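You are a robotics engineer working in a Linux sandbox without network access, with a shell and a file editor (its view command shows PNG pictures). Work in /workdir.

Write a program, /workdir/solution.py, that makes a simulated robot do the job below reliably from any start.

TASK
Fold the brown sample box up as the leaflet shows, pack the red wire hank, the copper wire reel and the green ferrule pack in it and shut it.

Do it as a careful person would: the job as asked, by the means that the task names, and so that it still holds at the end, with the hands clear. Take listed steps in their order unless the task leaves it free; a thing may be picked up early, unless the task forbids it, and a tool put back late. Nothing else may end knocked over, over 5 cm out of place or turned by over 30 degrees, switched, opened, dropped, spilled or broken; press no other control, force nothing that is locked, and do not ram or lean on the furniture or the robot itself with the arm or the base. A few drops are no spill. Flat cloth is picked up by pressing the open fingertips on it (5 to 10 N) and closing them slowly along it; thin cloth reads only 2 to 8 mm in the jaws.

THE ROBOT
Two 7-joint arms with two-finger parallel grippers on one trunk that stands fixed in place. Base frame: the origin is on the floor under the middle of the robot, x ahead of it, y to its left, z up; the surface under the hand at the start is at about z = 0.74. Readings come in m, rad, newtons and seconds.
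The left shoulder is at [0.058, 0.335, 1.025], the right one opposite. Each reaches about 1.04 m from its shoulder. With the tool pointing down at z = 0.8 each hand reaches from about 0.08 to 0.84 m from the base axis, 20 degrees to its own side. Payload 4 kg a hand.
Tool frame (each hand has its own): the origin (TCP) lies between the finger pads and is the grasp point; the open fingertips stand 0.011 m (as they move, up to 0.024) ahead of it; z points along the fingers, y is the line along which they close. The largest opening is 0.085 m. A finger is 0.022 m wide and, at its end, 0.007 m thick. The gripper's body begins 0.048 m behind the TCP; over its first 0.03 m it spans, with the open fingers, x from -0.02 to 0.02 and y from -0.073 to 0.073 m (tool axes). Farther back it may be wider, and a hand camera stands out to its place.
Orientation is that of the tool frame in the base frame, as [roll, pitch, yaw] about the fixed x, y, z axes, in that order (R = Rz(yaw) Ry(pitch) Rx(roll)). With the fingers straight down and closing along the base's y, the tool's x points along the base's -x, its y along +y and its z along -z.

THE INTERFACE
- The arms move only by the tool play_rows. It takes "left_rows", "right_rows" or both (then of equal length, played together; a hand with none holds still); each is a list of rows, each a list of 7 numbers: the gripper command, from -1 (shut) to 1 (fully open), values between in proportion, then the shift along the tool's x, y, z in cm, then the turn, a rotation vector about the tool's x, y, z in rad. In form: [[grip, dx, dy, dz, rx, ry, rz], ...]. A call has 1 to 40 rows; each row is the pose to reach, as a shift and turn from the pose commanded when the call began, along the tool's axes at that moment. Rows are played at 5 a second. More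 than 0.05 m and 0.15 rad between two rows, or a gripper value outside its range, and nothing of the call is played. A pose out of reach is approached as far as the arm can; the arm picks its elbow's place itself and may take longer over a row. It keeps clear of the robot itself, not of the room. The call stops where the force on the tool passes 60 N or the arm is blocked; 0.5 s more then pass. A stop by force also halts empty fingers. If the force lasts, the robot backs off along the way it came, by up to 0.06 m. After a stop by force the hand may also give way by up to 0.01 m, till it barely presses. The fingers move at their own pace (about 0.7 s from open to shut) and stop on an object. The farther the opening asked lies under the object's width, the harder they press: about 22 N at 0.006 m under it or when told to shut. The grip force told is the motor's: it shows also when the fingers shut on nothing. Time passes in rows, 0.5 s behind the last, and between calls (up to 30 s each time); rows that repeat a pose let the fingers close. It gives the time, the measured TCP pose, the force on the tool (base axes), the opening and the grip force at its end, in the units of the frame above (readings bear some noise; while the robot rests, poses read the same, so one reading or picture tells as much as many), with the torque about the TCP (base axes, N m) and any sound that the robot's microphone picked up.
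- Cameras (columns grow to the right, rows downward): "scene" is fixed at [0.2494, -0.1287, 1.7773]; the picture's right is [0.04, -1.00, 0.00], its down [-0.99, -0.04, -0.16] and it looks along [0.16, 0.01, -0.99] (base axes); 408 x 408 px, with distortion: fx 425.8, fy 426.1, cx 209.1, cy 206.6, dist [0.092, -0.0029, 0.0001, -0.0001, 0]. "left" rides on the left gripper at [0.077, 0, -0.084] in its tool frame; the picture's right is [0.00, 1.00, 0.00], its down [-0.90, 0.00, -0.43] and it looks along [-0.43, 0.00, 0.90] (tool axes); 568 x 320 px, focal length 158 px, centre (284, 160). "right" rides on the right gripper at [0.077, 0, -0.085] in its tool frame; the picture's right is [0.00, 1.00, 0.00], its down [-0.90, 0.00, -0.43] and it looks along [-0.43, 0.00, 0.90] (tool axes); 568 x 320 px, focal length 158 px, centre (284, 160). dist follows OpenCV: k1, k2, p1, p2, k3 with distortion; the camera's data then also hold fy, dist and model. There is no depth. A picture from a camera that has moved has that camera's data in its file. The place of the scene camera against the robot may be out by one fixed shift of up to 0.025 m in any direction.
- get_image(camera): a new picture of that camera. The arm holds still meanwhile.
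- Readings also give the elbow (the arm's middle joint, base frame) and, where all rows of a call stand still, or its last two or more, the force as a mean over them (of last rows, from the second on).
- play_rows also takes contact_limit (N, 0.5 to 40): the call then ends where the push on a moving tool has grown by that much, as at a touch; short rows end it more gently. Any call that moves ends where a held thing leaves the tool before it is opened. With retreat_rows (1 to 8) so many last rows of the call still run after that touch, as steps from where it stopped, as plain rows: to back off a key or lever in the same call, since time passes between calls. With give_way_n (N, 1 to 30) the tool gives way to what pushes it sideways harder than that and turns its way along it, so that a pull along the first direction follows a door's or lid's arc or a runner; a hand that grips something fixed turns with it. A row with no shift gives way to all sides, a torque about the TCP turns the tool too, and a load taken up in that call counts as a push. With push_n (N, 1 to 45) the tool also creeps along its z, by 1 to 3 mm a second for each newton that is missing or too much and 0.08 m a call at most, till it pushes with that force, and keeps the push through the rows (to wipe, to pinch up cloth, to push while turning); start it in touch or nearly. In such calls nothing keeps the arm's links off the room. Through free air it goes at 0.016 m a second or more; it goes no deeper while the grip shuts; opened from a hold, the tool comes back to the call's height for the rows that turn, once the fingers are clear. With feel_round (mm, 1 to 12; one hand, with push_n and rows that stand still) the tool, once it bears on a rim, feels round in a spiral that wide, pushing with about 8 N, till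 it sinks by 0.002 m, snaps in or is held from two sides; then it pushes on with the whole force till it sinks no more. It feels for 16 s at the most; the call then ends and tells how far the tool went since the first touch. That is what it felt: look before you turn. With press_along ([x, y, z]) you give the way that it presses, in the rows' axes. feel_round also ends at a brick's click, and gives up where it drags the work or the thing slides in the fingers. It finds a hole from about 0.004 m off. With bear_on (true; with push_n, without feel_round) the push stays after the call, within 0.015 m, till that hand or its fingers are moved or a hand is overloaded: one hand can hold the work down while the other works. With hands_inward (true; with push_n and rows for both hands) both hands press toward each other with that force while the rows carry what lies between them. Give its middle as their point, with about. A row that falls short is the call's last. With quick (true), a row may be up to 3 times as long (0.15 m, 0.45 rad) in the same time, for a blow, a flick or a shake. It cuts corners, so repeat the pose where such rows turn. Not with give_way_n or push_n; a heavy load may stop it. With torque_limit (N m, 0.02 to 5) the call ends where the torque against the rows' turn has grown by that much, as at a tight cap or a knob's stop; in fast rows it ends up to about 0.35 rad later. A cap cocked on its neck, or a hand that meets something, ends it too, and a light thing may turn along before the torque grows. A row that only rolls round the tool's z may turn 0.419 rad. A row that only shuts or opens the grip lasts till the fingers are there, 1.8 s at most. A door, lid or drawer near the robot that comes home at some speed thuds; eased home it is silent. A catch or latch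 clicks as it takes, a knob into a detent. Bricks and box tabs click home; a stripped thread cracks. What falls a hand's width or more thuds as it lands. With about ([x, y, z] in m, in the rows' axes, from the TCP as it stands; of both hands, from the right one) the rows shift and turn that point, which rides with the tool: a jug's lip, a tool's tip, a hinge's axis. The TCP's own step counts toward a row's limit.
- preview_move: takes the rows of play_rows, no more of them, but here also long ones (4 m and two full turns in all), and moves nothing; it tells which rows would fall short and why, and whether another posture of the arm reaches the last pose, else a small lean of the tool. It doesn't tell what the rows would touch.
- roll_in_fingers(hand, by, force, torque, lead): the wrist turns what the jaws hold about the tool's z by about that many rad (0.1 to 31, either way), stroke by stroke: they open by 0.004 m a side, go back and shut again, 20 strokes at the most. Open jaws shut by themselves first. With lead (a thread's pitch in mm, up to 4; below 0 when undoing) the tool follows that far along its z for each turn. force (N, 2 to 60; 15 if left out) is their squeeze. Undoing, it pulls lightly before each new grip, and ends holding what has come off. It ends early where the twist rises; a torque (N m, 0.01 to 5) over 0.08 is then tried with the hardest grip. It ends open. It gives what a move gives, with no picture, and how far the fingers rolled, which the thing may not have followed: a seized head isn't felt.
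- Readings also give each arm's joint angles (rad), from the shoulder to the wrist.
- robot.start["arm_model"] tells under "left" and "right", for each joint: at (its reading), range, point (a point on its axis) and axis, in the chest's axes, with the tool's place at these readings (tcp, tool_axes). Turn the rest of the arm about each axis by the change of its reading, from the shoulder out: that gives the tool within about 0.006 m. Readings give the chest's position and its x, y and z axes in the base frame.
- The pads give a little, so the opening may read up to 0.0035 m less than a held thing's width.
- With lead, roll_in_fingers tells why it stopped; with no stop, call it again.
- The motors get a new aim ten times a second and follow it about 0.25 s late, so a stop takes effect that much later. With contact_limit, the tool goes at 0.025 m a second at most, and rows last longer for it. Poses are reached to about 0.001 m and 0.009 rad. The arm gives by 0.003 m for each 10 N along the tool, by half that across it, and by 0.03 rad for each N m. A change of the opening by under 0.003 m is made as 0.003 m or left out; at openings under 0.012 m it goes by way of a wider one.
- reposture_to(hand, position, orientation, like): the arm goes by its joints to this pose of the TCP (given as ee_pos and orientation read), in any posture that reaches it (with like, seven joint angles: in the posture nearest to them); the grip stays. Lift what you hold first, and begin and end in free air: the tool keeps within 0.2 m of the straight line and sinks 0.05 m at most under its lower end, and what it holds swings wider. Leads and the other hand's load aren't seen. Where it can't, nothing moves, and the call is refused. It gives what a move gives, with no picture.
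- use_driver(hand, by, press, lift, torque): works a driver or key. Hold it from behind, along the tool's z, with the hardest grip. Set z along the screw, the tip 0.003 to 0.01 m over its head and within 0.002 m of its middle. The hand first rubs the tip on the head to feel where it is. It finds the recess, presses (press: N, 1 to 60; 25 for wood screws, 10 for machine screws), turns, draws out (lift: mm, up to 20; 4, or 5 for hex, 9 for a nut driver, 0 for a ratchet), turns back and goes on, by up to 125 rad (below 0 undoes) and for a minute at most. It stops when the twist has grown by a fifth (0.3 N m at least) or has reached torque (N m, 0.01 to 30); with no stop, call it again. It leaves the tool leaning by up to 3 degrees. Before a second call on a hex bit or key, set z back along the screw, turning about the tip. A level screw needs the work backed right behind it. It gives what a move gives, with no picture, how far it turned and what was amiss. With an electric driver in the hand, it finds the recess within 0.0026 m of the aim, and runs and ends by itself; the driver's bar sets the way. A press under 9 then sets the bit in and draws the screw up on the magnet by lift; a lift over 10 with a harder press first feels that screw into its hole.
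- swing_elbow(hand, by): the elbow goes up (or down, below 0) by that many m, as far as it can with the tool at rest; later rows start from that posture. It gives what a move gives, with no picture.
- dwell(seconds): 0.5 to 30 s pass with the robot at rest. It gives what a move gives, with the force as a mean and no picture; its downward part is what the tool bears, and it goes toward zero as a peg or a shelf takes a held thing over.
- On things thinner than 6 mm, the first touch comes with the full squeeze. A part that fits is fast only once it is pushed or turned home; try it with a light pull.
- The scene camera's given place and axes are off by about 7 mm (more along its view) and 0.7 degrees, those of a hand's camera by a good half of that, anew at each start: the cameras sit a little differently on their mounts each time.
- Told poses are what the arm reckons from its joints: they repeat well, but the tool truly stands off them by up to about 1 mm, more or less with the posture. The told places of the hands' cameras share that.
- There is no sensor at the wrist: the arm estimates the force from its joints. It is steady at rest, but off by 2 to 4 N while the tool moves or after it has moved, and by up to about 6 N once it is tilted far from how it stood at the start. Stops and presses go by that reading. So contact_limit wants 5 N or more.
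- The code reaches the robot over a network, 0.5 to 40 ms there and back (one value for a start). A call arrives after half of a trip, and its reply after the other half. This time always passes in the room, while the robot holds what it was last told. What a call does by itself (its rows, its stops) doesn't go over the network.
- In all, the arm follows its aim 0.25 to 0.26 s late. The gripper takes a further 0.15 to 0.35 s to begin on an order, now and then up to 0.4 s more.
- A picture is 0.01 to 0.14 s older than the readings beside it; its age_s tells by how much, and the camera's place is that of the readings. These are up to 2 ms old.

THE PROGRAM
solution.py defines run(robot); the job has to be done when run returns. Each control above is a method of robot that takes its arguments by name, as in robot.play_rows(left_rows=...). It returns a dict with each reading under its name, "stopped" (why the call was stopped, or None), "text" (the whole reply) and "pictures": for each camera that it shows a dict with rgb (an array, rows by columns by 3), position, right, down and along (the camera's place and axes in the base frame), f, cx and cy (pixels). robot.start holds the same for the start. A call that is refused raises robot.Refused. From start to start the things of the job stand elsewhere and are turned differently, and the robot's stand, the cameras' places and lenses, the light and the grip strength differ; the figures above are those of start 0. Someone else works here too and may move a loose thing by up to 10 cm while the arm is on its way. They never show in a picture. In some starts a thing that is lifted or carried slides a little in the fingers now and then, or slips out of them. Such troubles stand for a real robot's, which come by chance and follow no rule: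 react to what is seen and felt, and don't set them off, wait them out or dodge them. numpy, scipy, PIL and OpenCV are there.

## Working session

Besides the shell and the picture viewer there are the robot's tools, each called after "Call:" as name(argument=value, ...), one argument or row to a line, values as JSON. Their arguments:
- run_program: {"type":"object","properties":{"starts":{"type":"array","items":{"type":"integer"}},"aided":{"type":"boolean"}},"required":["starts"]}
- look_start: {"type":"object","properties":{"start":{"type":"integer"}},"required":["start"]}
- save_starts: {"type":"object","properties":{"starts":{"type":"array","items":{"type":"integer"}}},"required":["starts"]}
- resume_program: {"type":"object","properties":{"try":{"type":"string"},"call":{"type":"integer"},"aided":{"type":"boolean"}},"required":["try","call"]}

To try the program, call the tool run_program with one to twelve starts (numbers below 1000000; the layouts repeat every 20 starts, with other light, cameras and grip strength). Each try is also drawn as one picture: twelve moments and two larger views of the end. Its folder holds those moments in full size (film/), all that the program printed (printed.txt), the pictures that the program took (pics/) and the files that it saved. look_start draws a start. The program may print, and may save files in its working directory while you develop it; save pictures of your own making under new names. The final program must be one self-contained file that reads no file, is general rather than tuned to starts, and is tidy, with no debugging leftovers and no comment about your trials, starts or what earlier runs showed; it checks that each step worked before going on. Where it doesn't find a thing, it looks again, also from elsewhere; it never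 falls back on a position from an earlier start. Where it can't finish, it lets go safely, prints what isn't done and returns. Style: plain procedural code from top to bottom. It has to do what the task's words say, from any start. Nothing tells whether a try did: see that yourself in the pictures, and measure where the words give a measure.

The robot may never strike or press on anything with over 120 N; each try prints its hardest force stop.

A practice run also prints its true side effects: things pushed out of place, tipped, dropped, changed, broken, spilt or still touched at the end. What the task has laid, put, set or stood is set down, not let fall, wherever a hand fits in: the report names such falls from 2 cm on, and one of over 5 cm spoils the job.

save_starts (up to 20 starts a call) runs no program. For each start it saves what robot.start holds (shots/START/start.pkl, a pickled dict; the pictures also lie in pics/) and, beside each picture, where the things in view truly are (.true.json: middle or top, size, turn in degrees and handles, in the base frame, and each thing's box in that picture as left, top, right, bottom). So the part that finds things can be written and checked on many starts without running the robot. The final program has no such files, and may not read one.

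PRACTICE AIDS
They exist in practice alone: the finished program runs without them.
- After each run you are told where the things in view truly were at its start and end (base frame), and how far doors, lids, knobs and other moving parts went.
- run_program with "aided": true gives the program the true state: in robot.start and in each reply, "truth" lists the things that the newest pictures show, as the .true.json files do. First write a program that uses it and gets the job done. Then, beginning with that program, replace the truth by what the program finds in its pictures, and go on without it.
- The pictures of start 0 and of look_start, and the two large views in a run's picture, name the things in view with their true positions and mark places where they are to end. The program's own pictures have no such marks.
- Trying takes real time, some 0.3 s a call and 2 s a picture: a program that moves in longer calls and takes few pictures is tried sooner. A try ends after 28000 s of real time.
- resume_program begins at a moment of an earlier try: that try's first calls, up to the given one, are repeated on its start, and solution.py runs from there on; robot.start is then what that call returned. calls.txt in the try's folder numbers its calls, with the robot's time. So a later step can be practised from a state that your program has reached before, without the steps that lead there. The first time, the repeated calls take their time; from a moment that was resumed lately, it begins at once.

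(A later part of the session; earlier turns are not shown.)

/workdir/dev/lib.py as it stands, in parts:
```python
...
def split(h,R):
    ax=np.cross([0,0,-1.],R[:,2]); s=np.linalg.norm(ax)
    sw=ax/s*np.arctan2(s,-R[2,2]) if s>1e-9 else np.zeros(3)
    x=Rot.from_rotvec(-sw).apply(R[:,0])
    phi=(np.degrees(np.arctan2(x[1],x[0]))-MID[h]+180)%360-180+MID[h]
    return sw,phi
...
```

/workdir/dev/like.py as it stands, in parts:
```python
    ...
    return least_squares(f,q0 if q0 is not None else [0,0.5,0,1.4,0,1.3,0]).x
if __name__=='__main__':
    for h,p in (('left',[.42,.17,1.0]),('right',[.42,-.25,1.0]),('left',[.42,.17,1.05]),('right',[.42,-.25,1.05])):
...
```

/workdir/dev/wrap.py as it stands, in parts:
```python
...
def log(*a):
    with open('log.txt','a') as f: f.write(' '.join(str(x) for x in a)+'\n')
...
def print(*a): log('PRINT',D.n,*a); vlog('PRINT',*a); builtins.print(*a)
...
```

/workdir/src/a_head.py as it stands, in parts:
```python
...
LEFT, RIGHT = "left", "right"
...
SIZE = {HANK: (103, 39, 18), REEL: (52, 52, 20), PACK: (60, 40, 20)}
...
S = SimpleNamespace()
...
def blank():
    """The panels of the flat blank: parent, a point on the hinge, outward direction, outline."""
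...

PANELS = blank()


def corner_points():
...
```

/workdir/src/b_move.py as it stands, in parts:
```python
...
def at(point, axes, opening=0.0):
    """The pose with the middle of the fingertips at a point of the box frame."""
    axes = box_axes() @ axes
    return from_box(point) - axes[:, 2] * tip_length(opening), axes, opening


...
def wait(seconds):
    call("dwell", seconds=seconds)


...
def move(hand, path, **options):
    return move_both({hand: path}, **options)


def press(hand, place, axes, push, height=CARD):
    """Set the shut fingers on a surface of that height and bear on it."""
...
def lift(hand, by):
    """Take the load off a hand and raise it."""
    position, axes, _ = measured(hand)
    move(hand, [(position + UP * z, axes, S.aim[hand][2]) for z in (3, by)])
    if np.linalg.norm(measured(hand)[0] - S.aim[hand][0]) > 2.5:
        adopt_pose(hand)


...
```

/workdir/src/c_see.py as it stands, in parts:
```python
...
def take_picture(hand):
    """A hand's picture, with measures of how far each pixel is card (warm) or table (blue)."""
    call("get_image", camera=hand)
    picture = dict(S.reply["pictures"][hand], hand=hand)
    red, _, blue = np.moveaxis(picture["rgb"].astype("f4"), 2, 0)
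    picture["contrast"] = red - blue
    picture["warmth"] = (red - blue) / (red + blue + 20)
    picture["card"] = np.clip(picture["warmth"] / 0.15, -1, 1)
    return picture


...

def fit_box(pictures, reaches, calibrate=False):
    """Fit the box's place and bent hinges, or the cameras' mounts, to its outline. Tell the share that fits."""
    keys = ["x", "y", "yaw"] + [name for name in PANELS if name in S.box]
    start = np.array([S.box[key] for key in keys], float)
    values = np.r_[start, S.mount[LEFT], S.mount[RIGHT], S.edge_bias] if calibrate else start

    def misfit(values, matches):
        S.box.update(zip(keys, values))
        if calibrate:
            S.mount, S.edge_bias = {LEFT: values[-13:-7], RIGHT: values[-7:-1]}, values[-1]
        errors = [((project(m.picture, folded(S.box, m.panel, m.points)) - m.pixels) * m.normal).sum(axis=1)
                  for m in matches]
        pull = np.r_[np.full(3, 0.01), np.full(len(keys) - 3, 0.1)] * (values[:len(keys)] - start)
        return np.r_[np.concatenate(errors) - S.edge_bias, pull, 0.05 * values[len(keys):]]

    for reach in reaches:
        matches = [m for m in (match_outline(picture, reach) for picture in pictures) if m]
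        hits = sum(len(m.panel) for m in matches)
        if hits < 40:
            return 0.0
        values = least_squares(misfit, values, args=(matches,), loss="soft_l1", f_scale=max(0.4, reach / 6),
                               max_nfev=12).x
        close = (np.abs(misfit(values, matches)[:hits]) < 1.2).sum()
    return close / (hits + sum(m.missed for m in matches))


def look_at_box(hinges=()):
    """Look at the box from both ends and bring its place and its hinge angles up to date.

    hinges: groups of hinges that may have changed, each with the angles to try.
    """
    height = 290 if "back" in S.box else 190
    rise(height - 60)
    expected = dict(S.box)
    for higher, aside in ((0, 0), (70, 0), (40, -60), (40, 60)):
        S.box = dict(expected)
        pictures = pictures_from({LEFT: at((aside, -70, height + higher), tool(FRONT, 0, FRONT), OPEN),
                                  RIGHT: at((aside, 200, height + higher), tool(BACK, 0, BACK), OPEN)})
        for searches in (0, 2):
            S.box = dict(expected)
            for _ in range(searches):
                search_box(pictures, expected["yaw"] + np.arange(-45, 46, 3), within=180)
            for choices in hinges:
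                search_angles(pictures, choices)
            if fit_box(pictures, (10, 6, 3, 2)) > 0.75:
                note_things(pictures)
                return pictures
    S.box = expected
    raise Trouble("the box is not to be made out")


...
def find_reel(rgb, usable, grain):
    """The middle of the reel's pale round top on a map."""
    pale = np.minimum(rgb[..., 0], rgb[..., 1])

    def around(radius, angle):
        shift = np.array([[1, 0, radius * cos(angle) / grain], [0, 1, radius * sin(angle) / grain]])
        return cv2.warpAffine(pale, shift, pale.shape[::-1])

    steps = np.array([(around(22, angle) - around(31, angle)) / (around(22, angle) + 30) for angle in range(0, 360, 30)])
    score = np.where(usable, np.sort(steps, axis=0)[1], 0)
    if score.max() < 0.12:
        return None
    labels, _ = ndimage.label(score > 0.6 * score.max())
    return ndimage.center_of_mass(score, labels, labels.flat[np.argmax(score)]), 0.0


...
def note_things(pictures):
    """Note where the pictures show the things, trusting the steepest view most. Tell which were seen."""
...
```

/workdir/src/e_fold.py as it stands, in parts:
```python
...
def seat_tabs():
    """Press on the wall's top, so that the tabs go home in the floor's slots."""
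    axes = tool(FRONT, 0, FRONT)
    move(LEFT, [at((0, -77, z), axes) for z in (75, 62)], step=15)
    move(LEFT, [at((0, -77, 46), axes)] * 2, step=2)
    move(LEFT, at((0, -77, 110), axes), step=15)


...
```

Call:
run_program(
  starts=[0],
  aided=true,
)

```text
start 0: the program ran to its end; ended at 751 s after 398 calls; force stops 0; side effects: none; picture: runs/041_start0/film.png
truly, at the start (base frame, m): brown sample box middle [0.432, -0.197, 0.741], turned 142.0 degrees; red wire hank middle [0.586, 0.092, 0.749], turned -84.0 degrees; brown sample box inside top [0.431, -0.199, 0.743], turned 142.0 degrees; copper wire reel middle [0.373, 0.048, 0.75], turned -59.0 degrees; green ferrule pack middle [0.354, 0.144, 0.75], turned 111.0 degrees; brown sample box left back ear middle [0.448, -0.352, 0.741], turned to 0.0 degrees (shut 90.0, open 0.0); brown sample box left side middle [0.517, -0.264, 0.741], turned to -0.0 degrees (shut 90.0, open 0.0); brown sample box back wall middle [0.362, -0.286, 0.741], turned to -0.0 degrees (shut 90.0, open 0.0); brown sample box left lid wing middle [0.371, -0.434, 0.741], turned to 0.0 degrees (shut 90.0, open 0.0); brown sample box left front ear middle [0.587, -0.175, 0.741], turned to -0.0 degrees (shut 90.0, open 0.0); brown sample box lid middle [0.296, -0.372, 0.741], turned to 0.0 degrees (shut 90.0, open 0.0); brown sample box front wall middle [0.502, -0.108, 0.741], turned to -0.0 degrees (shut 90.0, open 0.0); brown sample box right back ear middle [0.278, -0.219, 0.741], turned to 0.0 degrees (shut 90.0, open 0.0); brown sample box wall top middle [0.52, -0.085, 0.741], turned to -0.0 degrees (shut 90.0, open 0.0); brown sample box right front ear middle [0.417, -0.042, 0.741],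 turned to -0.0 degrees (shut 90.0, open 0.0); leaflet middle [0.77, -0.162, 0.873], turned -90.0 degrees
truly, at the end (base frame, m): brown sample box wall top middle [0.439, 0.023, 0.795], turned to 82.3 degrees (shut 90.0, open 0.0); brown sample box lid middle [0.433, -0.067, 0.794], turned to 92.3 degrees (shut 90.0, open 0.0); brown sample box lid flap middle [0.438, 0.015, 0.773], turned to 86.2 degrees (shut 90.0, open 0.0); brown sample box inner wall middle [0.439, 0.02, 0.769], turned to 98.0 degrees (shut 90.0, open 0.0); brown sample box front wall middle [0.439, 0.026, 0.768], turned to 89.6 degrees (shut 90.0, open 0.0); brown sample box right lid wing middle [0.358, -0.059, 0.774], turned to 93.7 degrees (shut 90.0, open 0.0); brown sample box right side middle [0.352, -0.055, 0.768], turned to 89.9 degrees (shut 90.0, open 0.0); brown sample box left side middle [0.515, -0.066, 0.768], turned to 89.8 degrees (shut 90.0, open 0.0); brown sample box back wall middle [0.427, -0.148, 0.768], turned to 87.7 degrees (shut 90.0, open 0.0); leaflet middle [0.77, -0.162, 0.873], turned -90.0 degrees
truly, parts that move: brown sample box left back ear turns from 90 (shut) to 0 (open) degrees: 0 at the start, -60.3 to 157.5 on the way, 90.1 at the end; brown sample box left side turns from 90 (shut) to 0 (open) degrees: -0 at the start, -0 to 155.5 on the way, 89.8 at the end; brown sample box back wall turns from 90 (shut) to 0 (open) degrees: -0 at the start, -0.2 to 90.6 on the way, 87.7 at the end; brown sample box left lid wing turns from 90 (shut) to 0 (open) degrees: 0 at the start, 0 to 158.7 on the way, 94.1 at the end; brown sample box left front ear turns from 90 (shut) to 0 (open) degrees: -0 at the start, -60.3 to 158.4 on the way, 89.6 at the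 end; brown sample box lid turns from 90 (shut) to 0 (open) degrees: 0 at the start, -0.6 to 92.4 on the way, 92.3 at the end; brown sample box front wall turns from 90 (shut) to 0 (open) degrees: -0 at the start, -0.2 to 91.2 on the way, 89.6 at the end; brown sample box right back ear turns from 90 (shut) to 0 (open) degrees: 0 at the start, -60.2 to 157.2 on the way, 90.2 at the end
The box is folded, packed and shut.
```

```bash
cd /workdir; chmod +x lg; ./lg
```

```text
/workdir/runs/041_start0
===== get_bearings call 0 t 0.0
survey(8s) n=15 q=[0.79, 0.99] box [ 431.3 -199.5 141.9] err [ 0.2 -0.9 0.2] 
===== fold_sides call 15 t None
 close red left [587.8 92.2 96.3] (array([1.8, 0.2]), 0)
 carried red (644, 124) (array([2., 1., 9.]), -83.0)
look(1s) n=31 q=[1.0] box [ 431.2 -198.9 141.9] err [ 0.1 -0.3 0.1] 
 close cop left [374.6 47.9 0. ] (array([ 1.6, -0.1]), 59)
 carried cop (416, 212) (array([-2., 0., 10.]), -59.0)
look(1s) n=47 q=[1.0] box [ 431.4 -198.7 141.9] err [ 0.3 -0.1 0.2] 
 close gre left [354.3 144. 111.2] (array([0.3, 0. ]), 0)
 carried gre (356, 284) (array([-1., 0., 10.]), 111.0)
look(1s) n=63 q=[1.0] box [ 431.3 -198.5 141.9] err [0.1 0.1 0.2] 
look(2s) n=74 q=[0.12, 1.0] box [436.8 -87.8 169.2] err [ 0. -0.4 -0. ] coperr[ 227. -118.]
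look(1s) n=85 q=[0.99] box [431.3 -67.1 176.6] err [ 0. -0.3 0.2] coperr[ 227. -118.]
look(1s) n=108 q=[0.99] box [431.8 -66.4 177.7] err [-0.2 -0.4 -0.1] s+=92/91 e+-=-31/-31 e++=-31/-31 coperr[ 227. -118.]
look(1s) n=131 q=[0.99] box [432. -65.9 177.3] err [ 0.2 -0.5 -0. ] s-=90/91 e--=-28/-28 e-+=-28/-28 coperr[228. -98.]
===== fold_ears call 131 t None
look(1s) n=143 q=[0.99] box [431.7 -66.1 177.2] err [-0. -0.6 -0. ] e++=93/94 coperr[227. -99.]
look(1s) n=155 q=[0.99] box [431.3 -65.7 177. ] err [ 0.2 -0.7 0.1] e-+=92/94 coperr[227. -99.]
look(1s) n=167 q=[0.99] box [431.3 -65.8 177. ] err [ 0.2 -0.5 -0.1] e+-=94/93 e++=98/93 coperr[226. -96.]
look(1s) n=179 q=[0.99] box [431. -65.8 177.1] err [ 0. -0.4 -0.2] e--=95/94 coperr[228. -95.]
===== fold_front_wall call 179 t None
 TEXT 220 seat_tabs:1053 heard: click, click
look(1s) n=226 q=[1.0] box [430.2 -58.5 177.2] err [ 0.1 -0.6 -0.1] front=90/90 top=94/81 inner=93/98 e+-=95/90 e++=101/93 e--=95/90 e-+=96/93 coperr[228. -95.]
===== fold_lid call 226 t None
look(1s) n=249 q=[1.0] box [430.7 -59.1 176.6] err [ 0.6 -0.6 0. ] w+=95/94 e++=103/93 coperr[ 228. -118.]
look(1s) n=272 q=[1.0] box [432.7 -59.6 176. ] err [ 0.7 -0.5 -0. ] w-=94/94 coperr[ 228. -118.]
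look(1s) n=295 q=[1.0] box [432.8 -61. 176. ] err [ 0. -0.6 0.1] flap=76/74 coperr[226. -96.]
===== fold_back_wall call 295 t None
look(1s) n=313 q=[1.0] box [433. -61.4 176.1] err [ 0.1 -0.4 0. ] back=37/36 flap=92/62 coperr[ 0. -7.]
===== pack_things call 313 t None
 close red left [647.5 124.5 96.7] (array([ 1.5, -0.5]), 0)
 carried red (430, -105) (array([-1. , -0.7, 12. ]), -4.0)
look(1s) n=330 q=[1.0] box [433.2 -61.6 176. ] err [ 0.3 -0.5 -0. ] flap=95/62 coperr[ 1. -8.]
 close cop left [415.4 211.8 0. ] (array([ 1.4, -0.2]), 59)
 carried cop (399, -40) (array([ 0.4, 1.1, 13. ]), -63.0)
look(1s) n=346 q=[1.0] box [433.4 -62.1 176. ] err [ 0.5 -1. -0.1] lid=-3/-0
 close gre left [356.2 284.1 112. ] (array([1.2, 0.1]), 1)
 carried gre (467, -42) (array([-0.8, 0.4, 13. ]), 176.0)
look(1s) n=363 q=[0.98] box [433.2 -61.7 176. ] err [ 0.3 -0.6 -0.1] flap=98/62 e++=106/93
===== shut_box call 363 t None
look(1s) n=398 q=[1.0] box [433.6 -61.7 175.9] err [ 0.5 0.4 -0.2] back=87/88 lid=89/92 flap=88/86 e++=106/90 e-+=97/90
PRINT 398 The box is folded, packed and shut.
END 398 None {'e-+': 90.1, 's-': 89.8, 'back': 87.7, 'w-': 94.1, 'e--': 89.6, 'lid': 92.3, 'front': 89.6, 'e++': 90.2, 'top': 82.3, 's+': 89.9, 'w+': 93.7, 'inner': 98.0, 'e+-': 89.6, 'flap': 86.2}
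 red [ 1.4 45.5 12. ]
 cop [ 36. -19.2 13. ]
 gre [-31. -20.9 13. ]
```

View /workdir/runs/041_start0/film.png

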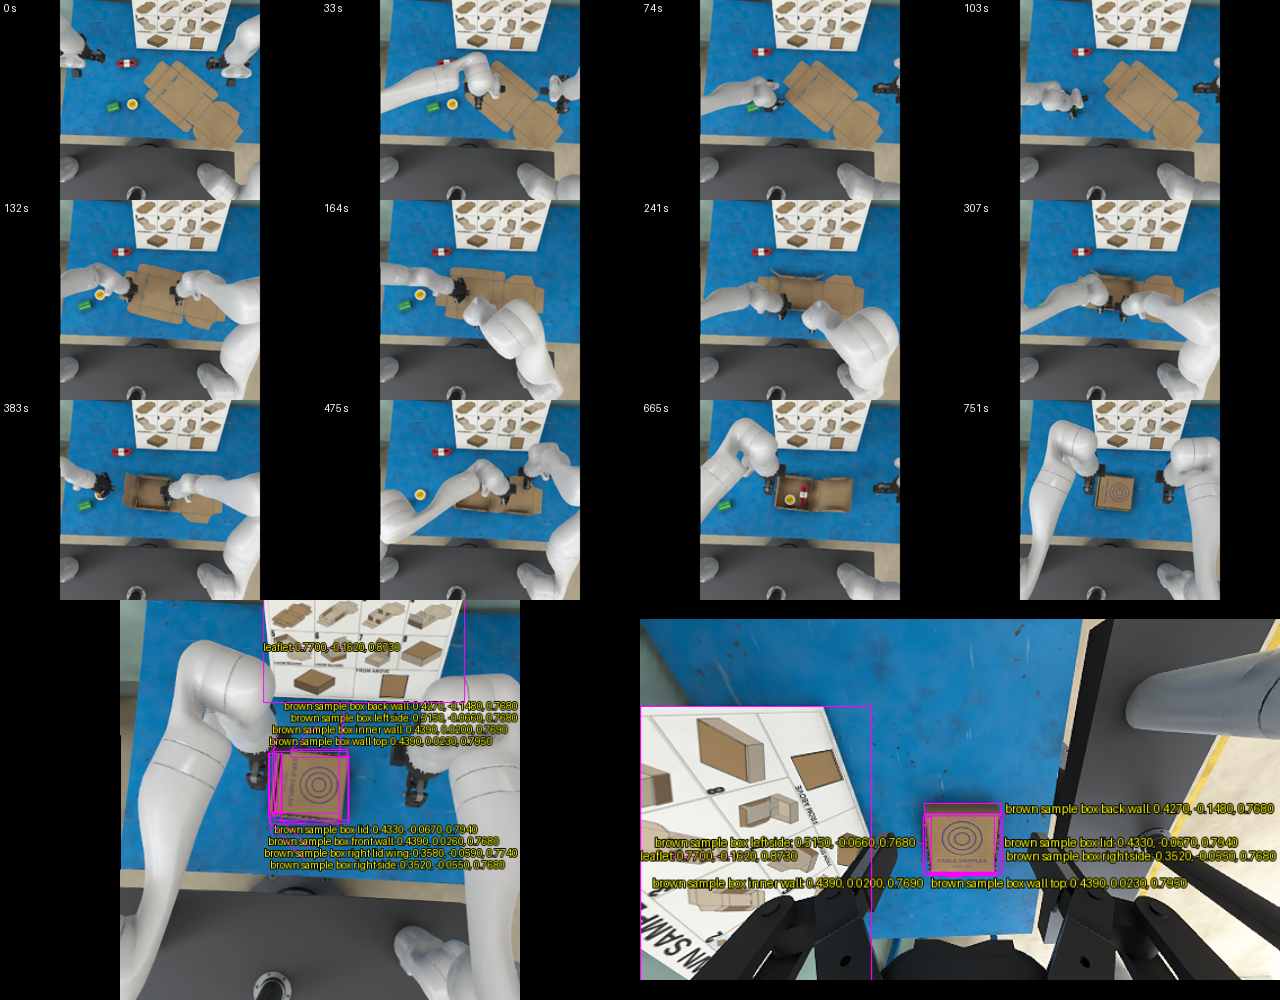

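```bash
cd /workdir; sed -n '/= fold_front_wall/,/= fold_lid/p;/= shut_box/,$p' runs/041_start0/verbose.txt | sed 's/  */ /g;s/\[ /[/g;s/ \]/]/g;s/<[a-z_]*:[0-9]*//' | cut -c1-190 | grep -v 'take_pic\|pictures_from\|rise:'
```

```text
===== fold_front_wall
180 344.9 raise_front_wall:997 l [-0.4 -176.1 91.4] F[0.4 1.1 0.3] w59.2 r [0.2 42.1 89.6] F[1.2 -2.1 0.5] w0.0 
181 346.9 pry_up:875 l [-0.8 -176.4 10.7] F[0.3 0.6 0.1] w59.2 
182 348.9 pry_up:876 l [-0.3 -175.8 2.6] F[0. 1.3 2.] w59.2 stopped in row 7 (left hand): the force on the tool changed by as much as was asked; the commanded pose now li
183 349.9 press:317 r [0. 42. 14.8] F[-0.2 -1.3 0.1] w0.0 
184 350.9 press:320 r [-0.2 42. 6.7] F[1.4 -3.4 1.8] w0.0 
185 351.8 press:323 r [-0.2 42. 6.1] F[2.7 0.1 16.3] w0.0 
186 352.7 press:323 r [-0.3 41.9 5.9] F[3.4 -1. 26.] w0.0 
187 353.6 press:323 r [-0.2 41.9 5.8] F[2.4 -1.6 35.8] w0.0 
188 354.5 press:323 r [-0.3 41.8 5.8] F[0.6 -0.6 33.5] w0.0 
189 355.3 pry_up:888 l [-0.6 -173. 2.4] F[0.5 -1.5 4.8] w60.1 
190 356.6 pry_up:889 l [-0.6 -168.4 2.2] F[-0.5 -8.4 4.2] w61.6 r [-0.3 41.8 5.6] F[0.7 7.1 33.9] w0.0 
191 358.1 pry_up:892 l [-0.7 -167.5 2.] F[0.1 -10.6 4.6] w63.1 r [-0.3 41.7 5.6] F[1. 10.2 34.5] w0.0 
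192 362.2 pry_up:893 l [-0.5 -143.6 45.7] F[1.8 -7.7 9.7] w63.6 inner=44 top=15
193 363.8 pry_up:896 l [-0.4 -162. 24.1] F[-0.3 -7.3 5.8] w63.1 inner=24 top=4
194 365.9 pry_up:897 l [0.3 -177. 4.9] F[-0.1 1. 0.4] w60.3 inner=18
195 367.7 raise_front_wall:999 l [-0.1 -240.2 71.] F[-0.7 0.4 0.2] w60.3 
196 372.0 raise_front_wall:1004 l [-0.5 -220.7 5.7] F[-0.1 -0.6 -0.1] w0.0 
197 376.4 raise_front_wall:1006 l [0.3 -78.6 88.7] F[1.4 -1.1 0.8] w0.0 inner=30 top=11 front=91
198 381.9 raise_front_wall:1007 
199 383.5 raise_front_wall:1008 l [-0.1 -204.7 35.] F[0.3 -0.5 1.] w0.0 inner=19 top=5 front=50
200 384.2 roll_inner_wall:1013 l [-0.4 -195.3 8.7] F[0.5 -0.4 1.1] w0.0 
201 387.1 roll_inner_wall:1015 l [0.3 -104.6 41.9] F[0.3 -5.4 -0.1] w0.0 front=91
202 389.4 roll_inner_wall:1019 l [0. -100.2 69.6] F[-0.5 -0.8 3.3] w0.0 
203 392.3 roll_inner_wall:1022 l [-0.5 -83.1 59.] F[1.9 -4.5 11.6] w0.0 top=60 inner=30 e--=109 e+-=109
204 393.2 roll_inner_wall:1026 l [-0.5 -82.7 58.] F[2.8 -5. 14.7] w0.0 top=68 inner=24
205 394.2 roll_inner_wall:1026 l [-0.5 -82.3 57.8] F[2.7 -4.5 15.8] w0.0 top=72 inner=22
206 397.3 roll_inner_wall:1027 l [0.5 -33.5 42.2] F[-0.4 -0.2 2.9] w0.0 inner=35 top=75 e+-=96 e--=96
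207 398.8 roll_inner_wall:1028 l [0.3 -52.8 16.1] F[-0.4 5.4 1.] w0.0 inner=54 top=96 front=89 e--=90 e+-=90
208 400.1 push_inner_wall:1033 l [0.7 -54. 6.2] F[-1.4 2.9 1.6] w0.0 inner=59
209 401.3 push_inner_wall:1040 l [0.9 -57.3 5.] F[-0.9 6.2 -2.4] w0.0 r [0.2 36.8 6.] F[1.6 -1.2 31.5] w0.0 inner=63
210 402.4 push_inner_wall:1040 l [1.4 -58.9 8.1] F[0.6 9.1 0.5] w0.0 r [0.4 36.6 5.7] F[1.2 -4.6 30.7] w0.0 inner=66 top=95
211 403.5 push_inner_wall:1040 l [1.4 -60.4 9.6] F[-1.3 14.5 -1.3] w0.0 r [0.5 36.4 5.7] F[1. -8. 29.8] w0.0 inner=68
212 404.6 push_inner_wall:1040 l [0.9 -64.4 12.3] F[1.2 15.3 1.6] w0.0 r [0.6 36.2 5.8] F[0.3 -13.8 28.3] w0.0 inner=80 top=85
213 405.8 push_inner_wall:1040 l [1.2 -67.8 13.7] F[0.7 16.9 1.9] w0.0 r [0.6 36.2 5.8] F[0.4 -15.5 28.1] w0.0 inner=91 top=78
214 406.9 push_inner_wall:1040 l [1.1 -74.1 14.6] F[1.4 15.4 3.7] w0.0 r [0.6 36.2 5.8] F[0.3 -17.4 27.7] w0.0 inner=108 top=70
215 408.0 push_inner_wall:1040 l [1.2 -76.5 14.7] F[-0.7 18.7 0.5] w0.0 r [0.7 36.1 5.9] F[1.1 -17.7 28.] w0.0 top=71
216 409.1 push_inner_wall:1040 l [1.4 -76.7 14.7] F[-0.5 24.7 -3.1] w0.0 r [0.8 36.6 5.9] F[0.4 -18.8 27.5] w0.0 
217 411.7 push_inner_wall:1045 l [2. -75.6 10.5] F[0.4 0.9 0.9] w0.0 r [0.8 36.3 5.6] F[1.5 3. 31.] w0.0 inner=101 top=78
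218 413.4 push_inner_wall:1046 l [2. -56.9 79.5] F[-0. 0.2 0.2] w0.0 
219 414.5 seat_tabs:1052 l [0.4 -77.9 61.4] F[-0.7 0.7 0.4] w0.0 
220 416.8 seat_tabs:1053 l [0.1 -76.6 45.8] F[-0.7 3.2 3.3] w0.0 top=81 inner=98 heard: click, click
221 418.3 seat_tabs:1054 l [0.1 -77.9 109.7] F[-1.5 0.1 0.7] w0.0 
222 419.7 lift:329 r [0.3 36.4 126.4] F[-0.4 -2.2 1.2] w0.0 
===== fold_lid
===== shut_box
364 698.3 swing_lid_over:1146 l [0.3 -76.8 129.4] F[0. -1.6 1.2] w0.0 r [-0.1 377.8 252.5] F[2.9 -4.3 0.4] w0.0 
365 699.8 swing_lid_over:1147 r [0.2 376.9 111.6] F[2.6 -1.2 -0.1] w0.0 
366 700.7 press:317 l [0.2 -76.9 68.8] F[1.6 -1.1 0.8] w0.0 
367 701.4 press:320 l [0.1 -76.4 64.1] F[1.4 -1.1 3.3] w0.0 
368 702.3 press:323 l [0.2 -76.4 63.8] F[1.8 -2.1 7.7] w0.0 
369 703.3 press:323 l [0.2 -76.4 63.8] F[2.6 -1.3 11.3] w0.0 
370 704.2 press:323 l [0.1 -76.3 63.7] F[3.7 -1.8 15.5] w0.0 
371 705.1 press:323 l [0.1 -76.3 63.7] F[2.6 -1.9 15.1] w0.0 
372 707.0 swing_lid_over:1149 r [-0.2 274.6 70.3] F[3.3 -3.1 0.9] w0.0 
373 712.5 swing_lid_over:1150 r [0.5 60.7 77.5] F[2.1 -1.2 2.9] w85.3 lid=48 back=91
374 713.6 swing_lid_over:1152 r [-0.7 59. 73.7] F[2.8 -1.6 0.6] w85.3 
375 715.3 swing_lid_over:1153 l [0.7 -112.8 38.4] F[0.3 -0.1 1.] w0.0 
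376 716.8 shut_lid:1165 l [0.6 -99.3 37.9] F[1.9 -2.3 1.6] w0.0 
377 718.9 shut_lid:1166 r [0.1 51.7 64.5] F[2.1 -3.2 2.3] w85.3 lid=67
378 720.4 shut_lid:1167 l [0.1 -119.9 69.8] F[-0.5 0.4 0.2] w0.0 
379 723.0 shut_lid:1168 l [1. -83.7 61.4] F[0.1 -2.6 0.4] w0.0 flap=99
380 724.5 shut_lid:1170 r [0.1 47.8 56.8] F[1.8 -1.5 5.2] w86.4 lid=83 back=87
381 726.4 shut_lid:1171 l [0.9 -119.8 77.7] F[0.7 0.4 1.3] w0.0 flap=93 e-+=91 e++=91
382 727.1 shut_lid:1173 r [0.3 47.4 51.8] F[1.2 -1.2 1.7] w85.5 lid=87 back=90
383 727.9 shut_lid:1173 r [-0.1 46.8 49.8] F[0.4 -2.9 3.1] w85.3 lid=90 flap=90
384 729.7 shut_lid:1177 l [0.3 -79.1 99.9] F[0.4 0.3 0.9] w0.0 lid=92 back=88 flap=88
385 730.6 press:317 l [0.9 -79.6 67.2] F[0.5 -0.1 1.5] w0.0 
386 731.7 press:320 l [1.1 -79.4 57.] F[1.2 -0.2 8.2] w0.0 
387 732.6 press:323 l [1.1 -79.4 57.] F[1.2 -0. 8.1] w0.0 
388 733.5 press:323 l [1.1 -79.4 56.9] F[1.5 0. 9.4] w0.0 
389 734.5 press:323 l [1.1 -79.1 56.8] F[0.6 -0.2 12.3] w0.0 
390 735.4 press:323 l [0.9 -78.3 56.7] F[1.6 -0.1 14.3] w0.0 front=90
391 740.9 shut_lid:1179 
392 742.4 lift:329 r [0.3 47.1 179.8] F[0.4 -3.3 -0.6] w85.3 top=82
393 743.8 lift:329 l [1.7 -78.5 155.9] F[0.1 1.3 2.1] w0.0 
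394 747.3 shut_lid:1182 
PRINT The box is folded, packed and shut.
```

```bash
cd /workdir; python3 - <<'E'
import re
def sub(f,a,b):
    s=open(f).read(); assert s.count(a)==1,(f,a,s.count(a)); open(f,'w').write(s.replace(a,b))
c='src/c_see.py'
sub(c,'''def fit_box(pictures, reaches, calibrate=False):
    """Fit the box's place and bent hinges, or the cameras' mounts, to its outline. Tell the share that fits."""
    keys = ["x", "y", "yaw"] + [name for name in PANELS if name in S.box]
''','''def fit_box(pictures, reaches, hinges=(), calibrate=False):
    """Fit the box's place, with some hinges or the cameras' mounts, to its outline. Tell the share that fits."""
    keys = ["x", "y", "yaw"] + [name for name in PANELS if name in S.box and name in hinges]
''')
sub(c,'''            if fit_box(pictures, (10, 6, 3, 2)) > 0.75:''','''            if fit_box(pictures, (10, 6, 3, 2), OUTER_HINGES.union(*hinges)) > 0.75:''')
sub('src/a_head.py','PANELS = blank()\n','PANELS = blank()\nOUTER_HINGES = {("side", 1), ("side", -1), ("wing", 1), ("wing", -1), "back", "lid"}\n')
sub(c,'''    steps = np.array([(around(22, angle) - around(31, angle)) / (around(22, angle) + 30) for angle in range(0, 360, 30)])
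    score = np.where(usable, np.sort(steps, axis=0)[1], 0)
    if score.max() < 0.12:
''','''    rim, beyond = (np.array([around(radius, angle) for angle in range(0, 360, 30)]) for radius in (22, 31))
    score = np.where(usable & (rim.min(axis=0) > 110), np.sort(rim - beyond, axis=0)[1], 0)
    if score.max() < 30:
''')
sub('src/e_fold.py','''    move(LEFT, [at((0, -77, z), axes) for z in (75, 62)], step=15)
    move(LEFT, [at((0, -77, 46), axes)] * 2, step=2)
    move(LEFT, at((0, -77, 110), axes), step=15)
''','''    move(LEFT, at((0, -87, 75), axes), step=15)
    press(LEFT, (0, -87), axes, 25, height=57)
    wait(2)
    lift(LEFT, 60)
''')
E
cat > t5.py <<'E'
import pickle,sys,glob,numpy as np,cv2
exec(''.join(open(f).read() for f in sorted(glob.glob('src/*.py'))))
np.set_printoptions(suppress=True,precision=1,linewidth=200)
def prep(p):
    r,_,b=np.moveaxis(p['rgb'].astype('f4'),2,0); p['contrast']=r-b; p['warmth']=(r-b)/(r+b+20); p['card']=np.clip(p['warmth']/0.15,-1,1); return p
def load(d):
    D=pickle.load(open(glob.glob(f'runs/{d.replace("_","_start")}*/data.pkl' if '_' not in d else f'runs/{d.replace("_","_start")}/data.pkl')[0],'rb')); return [prep(p) for p in D['pics']],D['looks']
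def setlook(L): S.mount,S.edge_bias,S.room,S.box,S.things=L['mount'],L['bias'],L['room'],dict(L['after']),{}
if __name__=='__main__':
  for d in sys.argv[1:]:
    pics,looks=load(d); out={k:[] for k in SIZE}
    for L in looks[:-1]:
        setlook(L); note_things(pics[slice(*L['pics'])])
        for k in SIZE:
            out[k].append('-' if k not in S.things else str(round(np.hypot(*(np.array(S.things[k][:2])-np.array(L['T'][k]['centre'][:2])*1000)))))
    for k in SIZE: print(d,k[:3],' '.join(out[k]))
E
python3 t5.py 041
cat > ls_ <<'E'
#!/usr/bin/env python3
# compact view of logs: anomalies only
import sys,glob,re,os
p=sys.argv[1] if len(sys.argv)>1 else sorted(os.listdir('/workdir/runs'))[-1][:3]
for d in sorted(glob.glob('/workdir/runs/'+(p.replace('_','_start') if '_' in p else p+'*'))):
    print('##',os.path.basename(d)); st=''; cnt={}; ang={}; items=[]
    for l in open(d+'/log.txt'):
        l=re.sub(' +',' ',l.strip())
        if l.startswith('====='): st=l.split()[1]; continue
        bad=False
        if l.startswith(('look','survey')):
            cnt[st]=cnt.get(st,0)+1
            q=[float(x) for x in re.search(r'q=\[(.*?)\]',l)[1].split(',') if x] or [0]; e=re.search(r' err \[(.*?)\]',l)
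            bad=q[-1]<0.9 or (e and max(abs(float(x)) for x in e[1].split())>1.6) or 'err[' in l or 'missing' in l and st!='shut_box'
            for k,a,b in re.findall(r' ([a-z+-]+)=(-?\d+)/(-?\d+)',l):
                if k in('s+','s-','w+','w-','flap','back') or k[0]=='e' and int(b)>0: ang.setdefault(k,b)
        elif l.startswith('TEXT'): bad='heard: click, click' not in l
        elif l.startswith('PRINT'): bad='packed and shut' not in l
        elif l.startswith('END'):
            l='END '+l.split()[1]+' '+' '.join(f'{k}={float(v):.0f}' for k,v in re.findall(r"'([a-z+-]+)': (-?[\d.]+)",l) if abs(float(v)-90)>2.5); end=l
        elif re.match('(red|cop|gre) ',l): items.append(l[:3]+str([round(float(x)) for x in l[5:-1].split()]).replace(' ',''))
        elif l.startswith('carried'):
            m=re.search(r'array\(\[(.*?)\]',l); bad=m and max(abs(float(x)) for x in m[1].split(',')[:2])>5
        if bad: print('  ',st[5:],l[:200])
    print('  looks',list(cnt.values()),'first',' '.join(f'{k}{v}' for k,v in ang.items())); print('  ',end,*items)
    t=open(d+'/printed.txt').read()
    if 'Traceback' in t: print(t[t.index('Traceback'):][-700:])
E
chmod +x ls_; ./ls_ | tail -3; ./mk
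```

```text
041 red 3 - - - 1 1 3 1 1 1 1 1 1 1 2 1 1 3 4 3
041 cop 1 1 - - - - - - - - - - - - - - - - 2 1
041 gre 1 1 2 - - - - - - - - - - - - - - - - 3
   things look(1s) n=330 q=[1.0] box [433.2 -61.6 176. ] err [ 0.3 -0.5 -0. ] flap=95/62 coperr[ 1. -8.]
  looks [1, 7, 4, 1, 3, 1, 3, 1] first s+91 s-91 e++94 e-+94 e+-93 e--94 w+94 w-94 flap74 back36
   END 398 w-=94 top=82 w+=94 inner=98 flap=86 red[1,46,12] cop[36,-19,13] gre[-31,-21,13]
```

```bash
cd /workdir; sed -i 's/LEFT: at((aside, -70, height + higher)/LEFT: at((aside, -100, height + higher)/' src/c_see.py; ./mk
```

```text
(no output)
```

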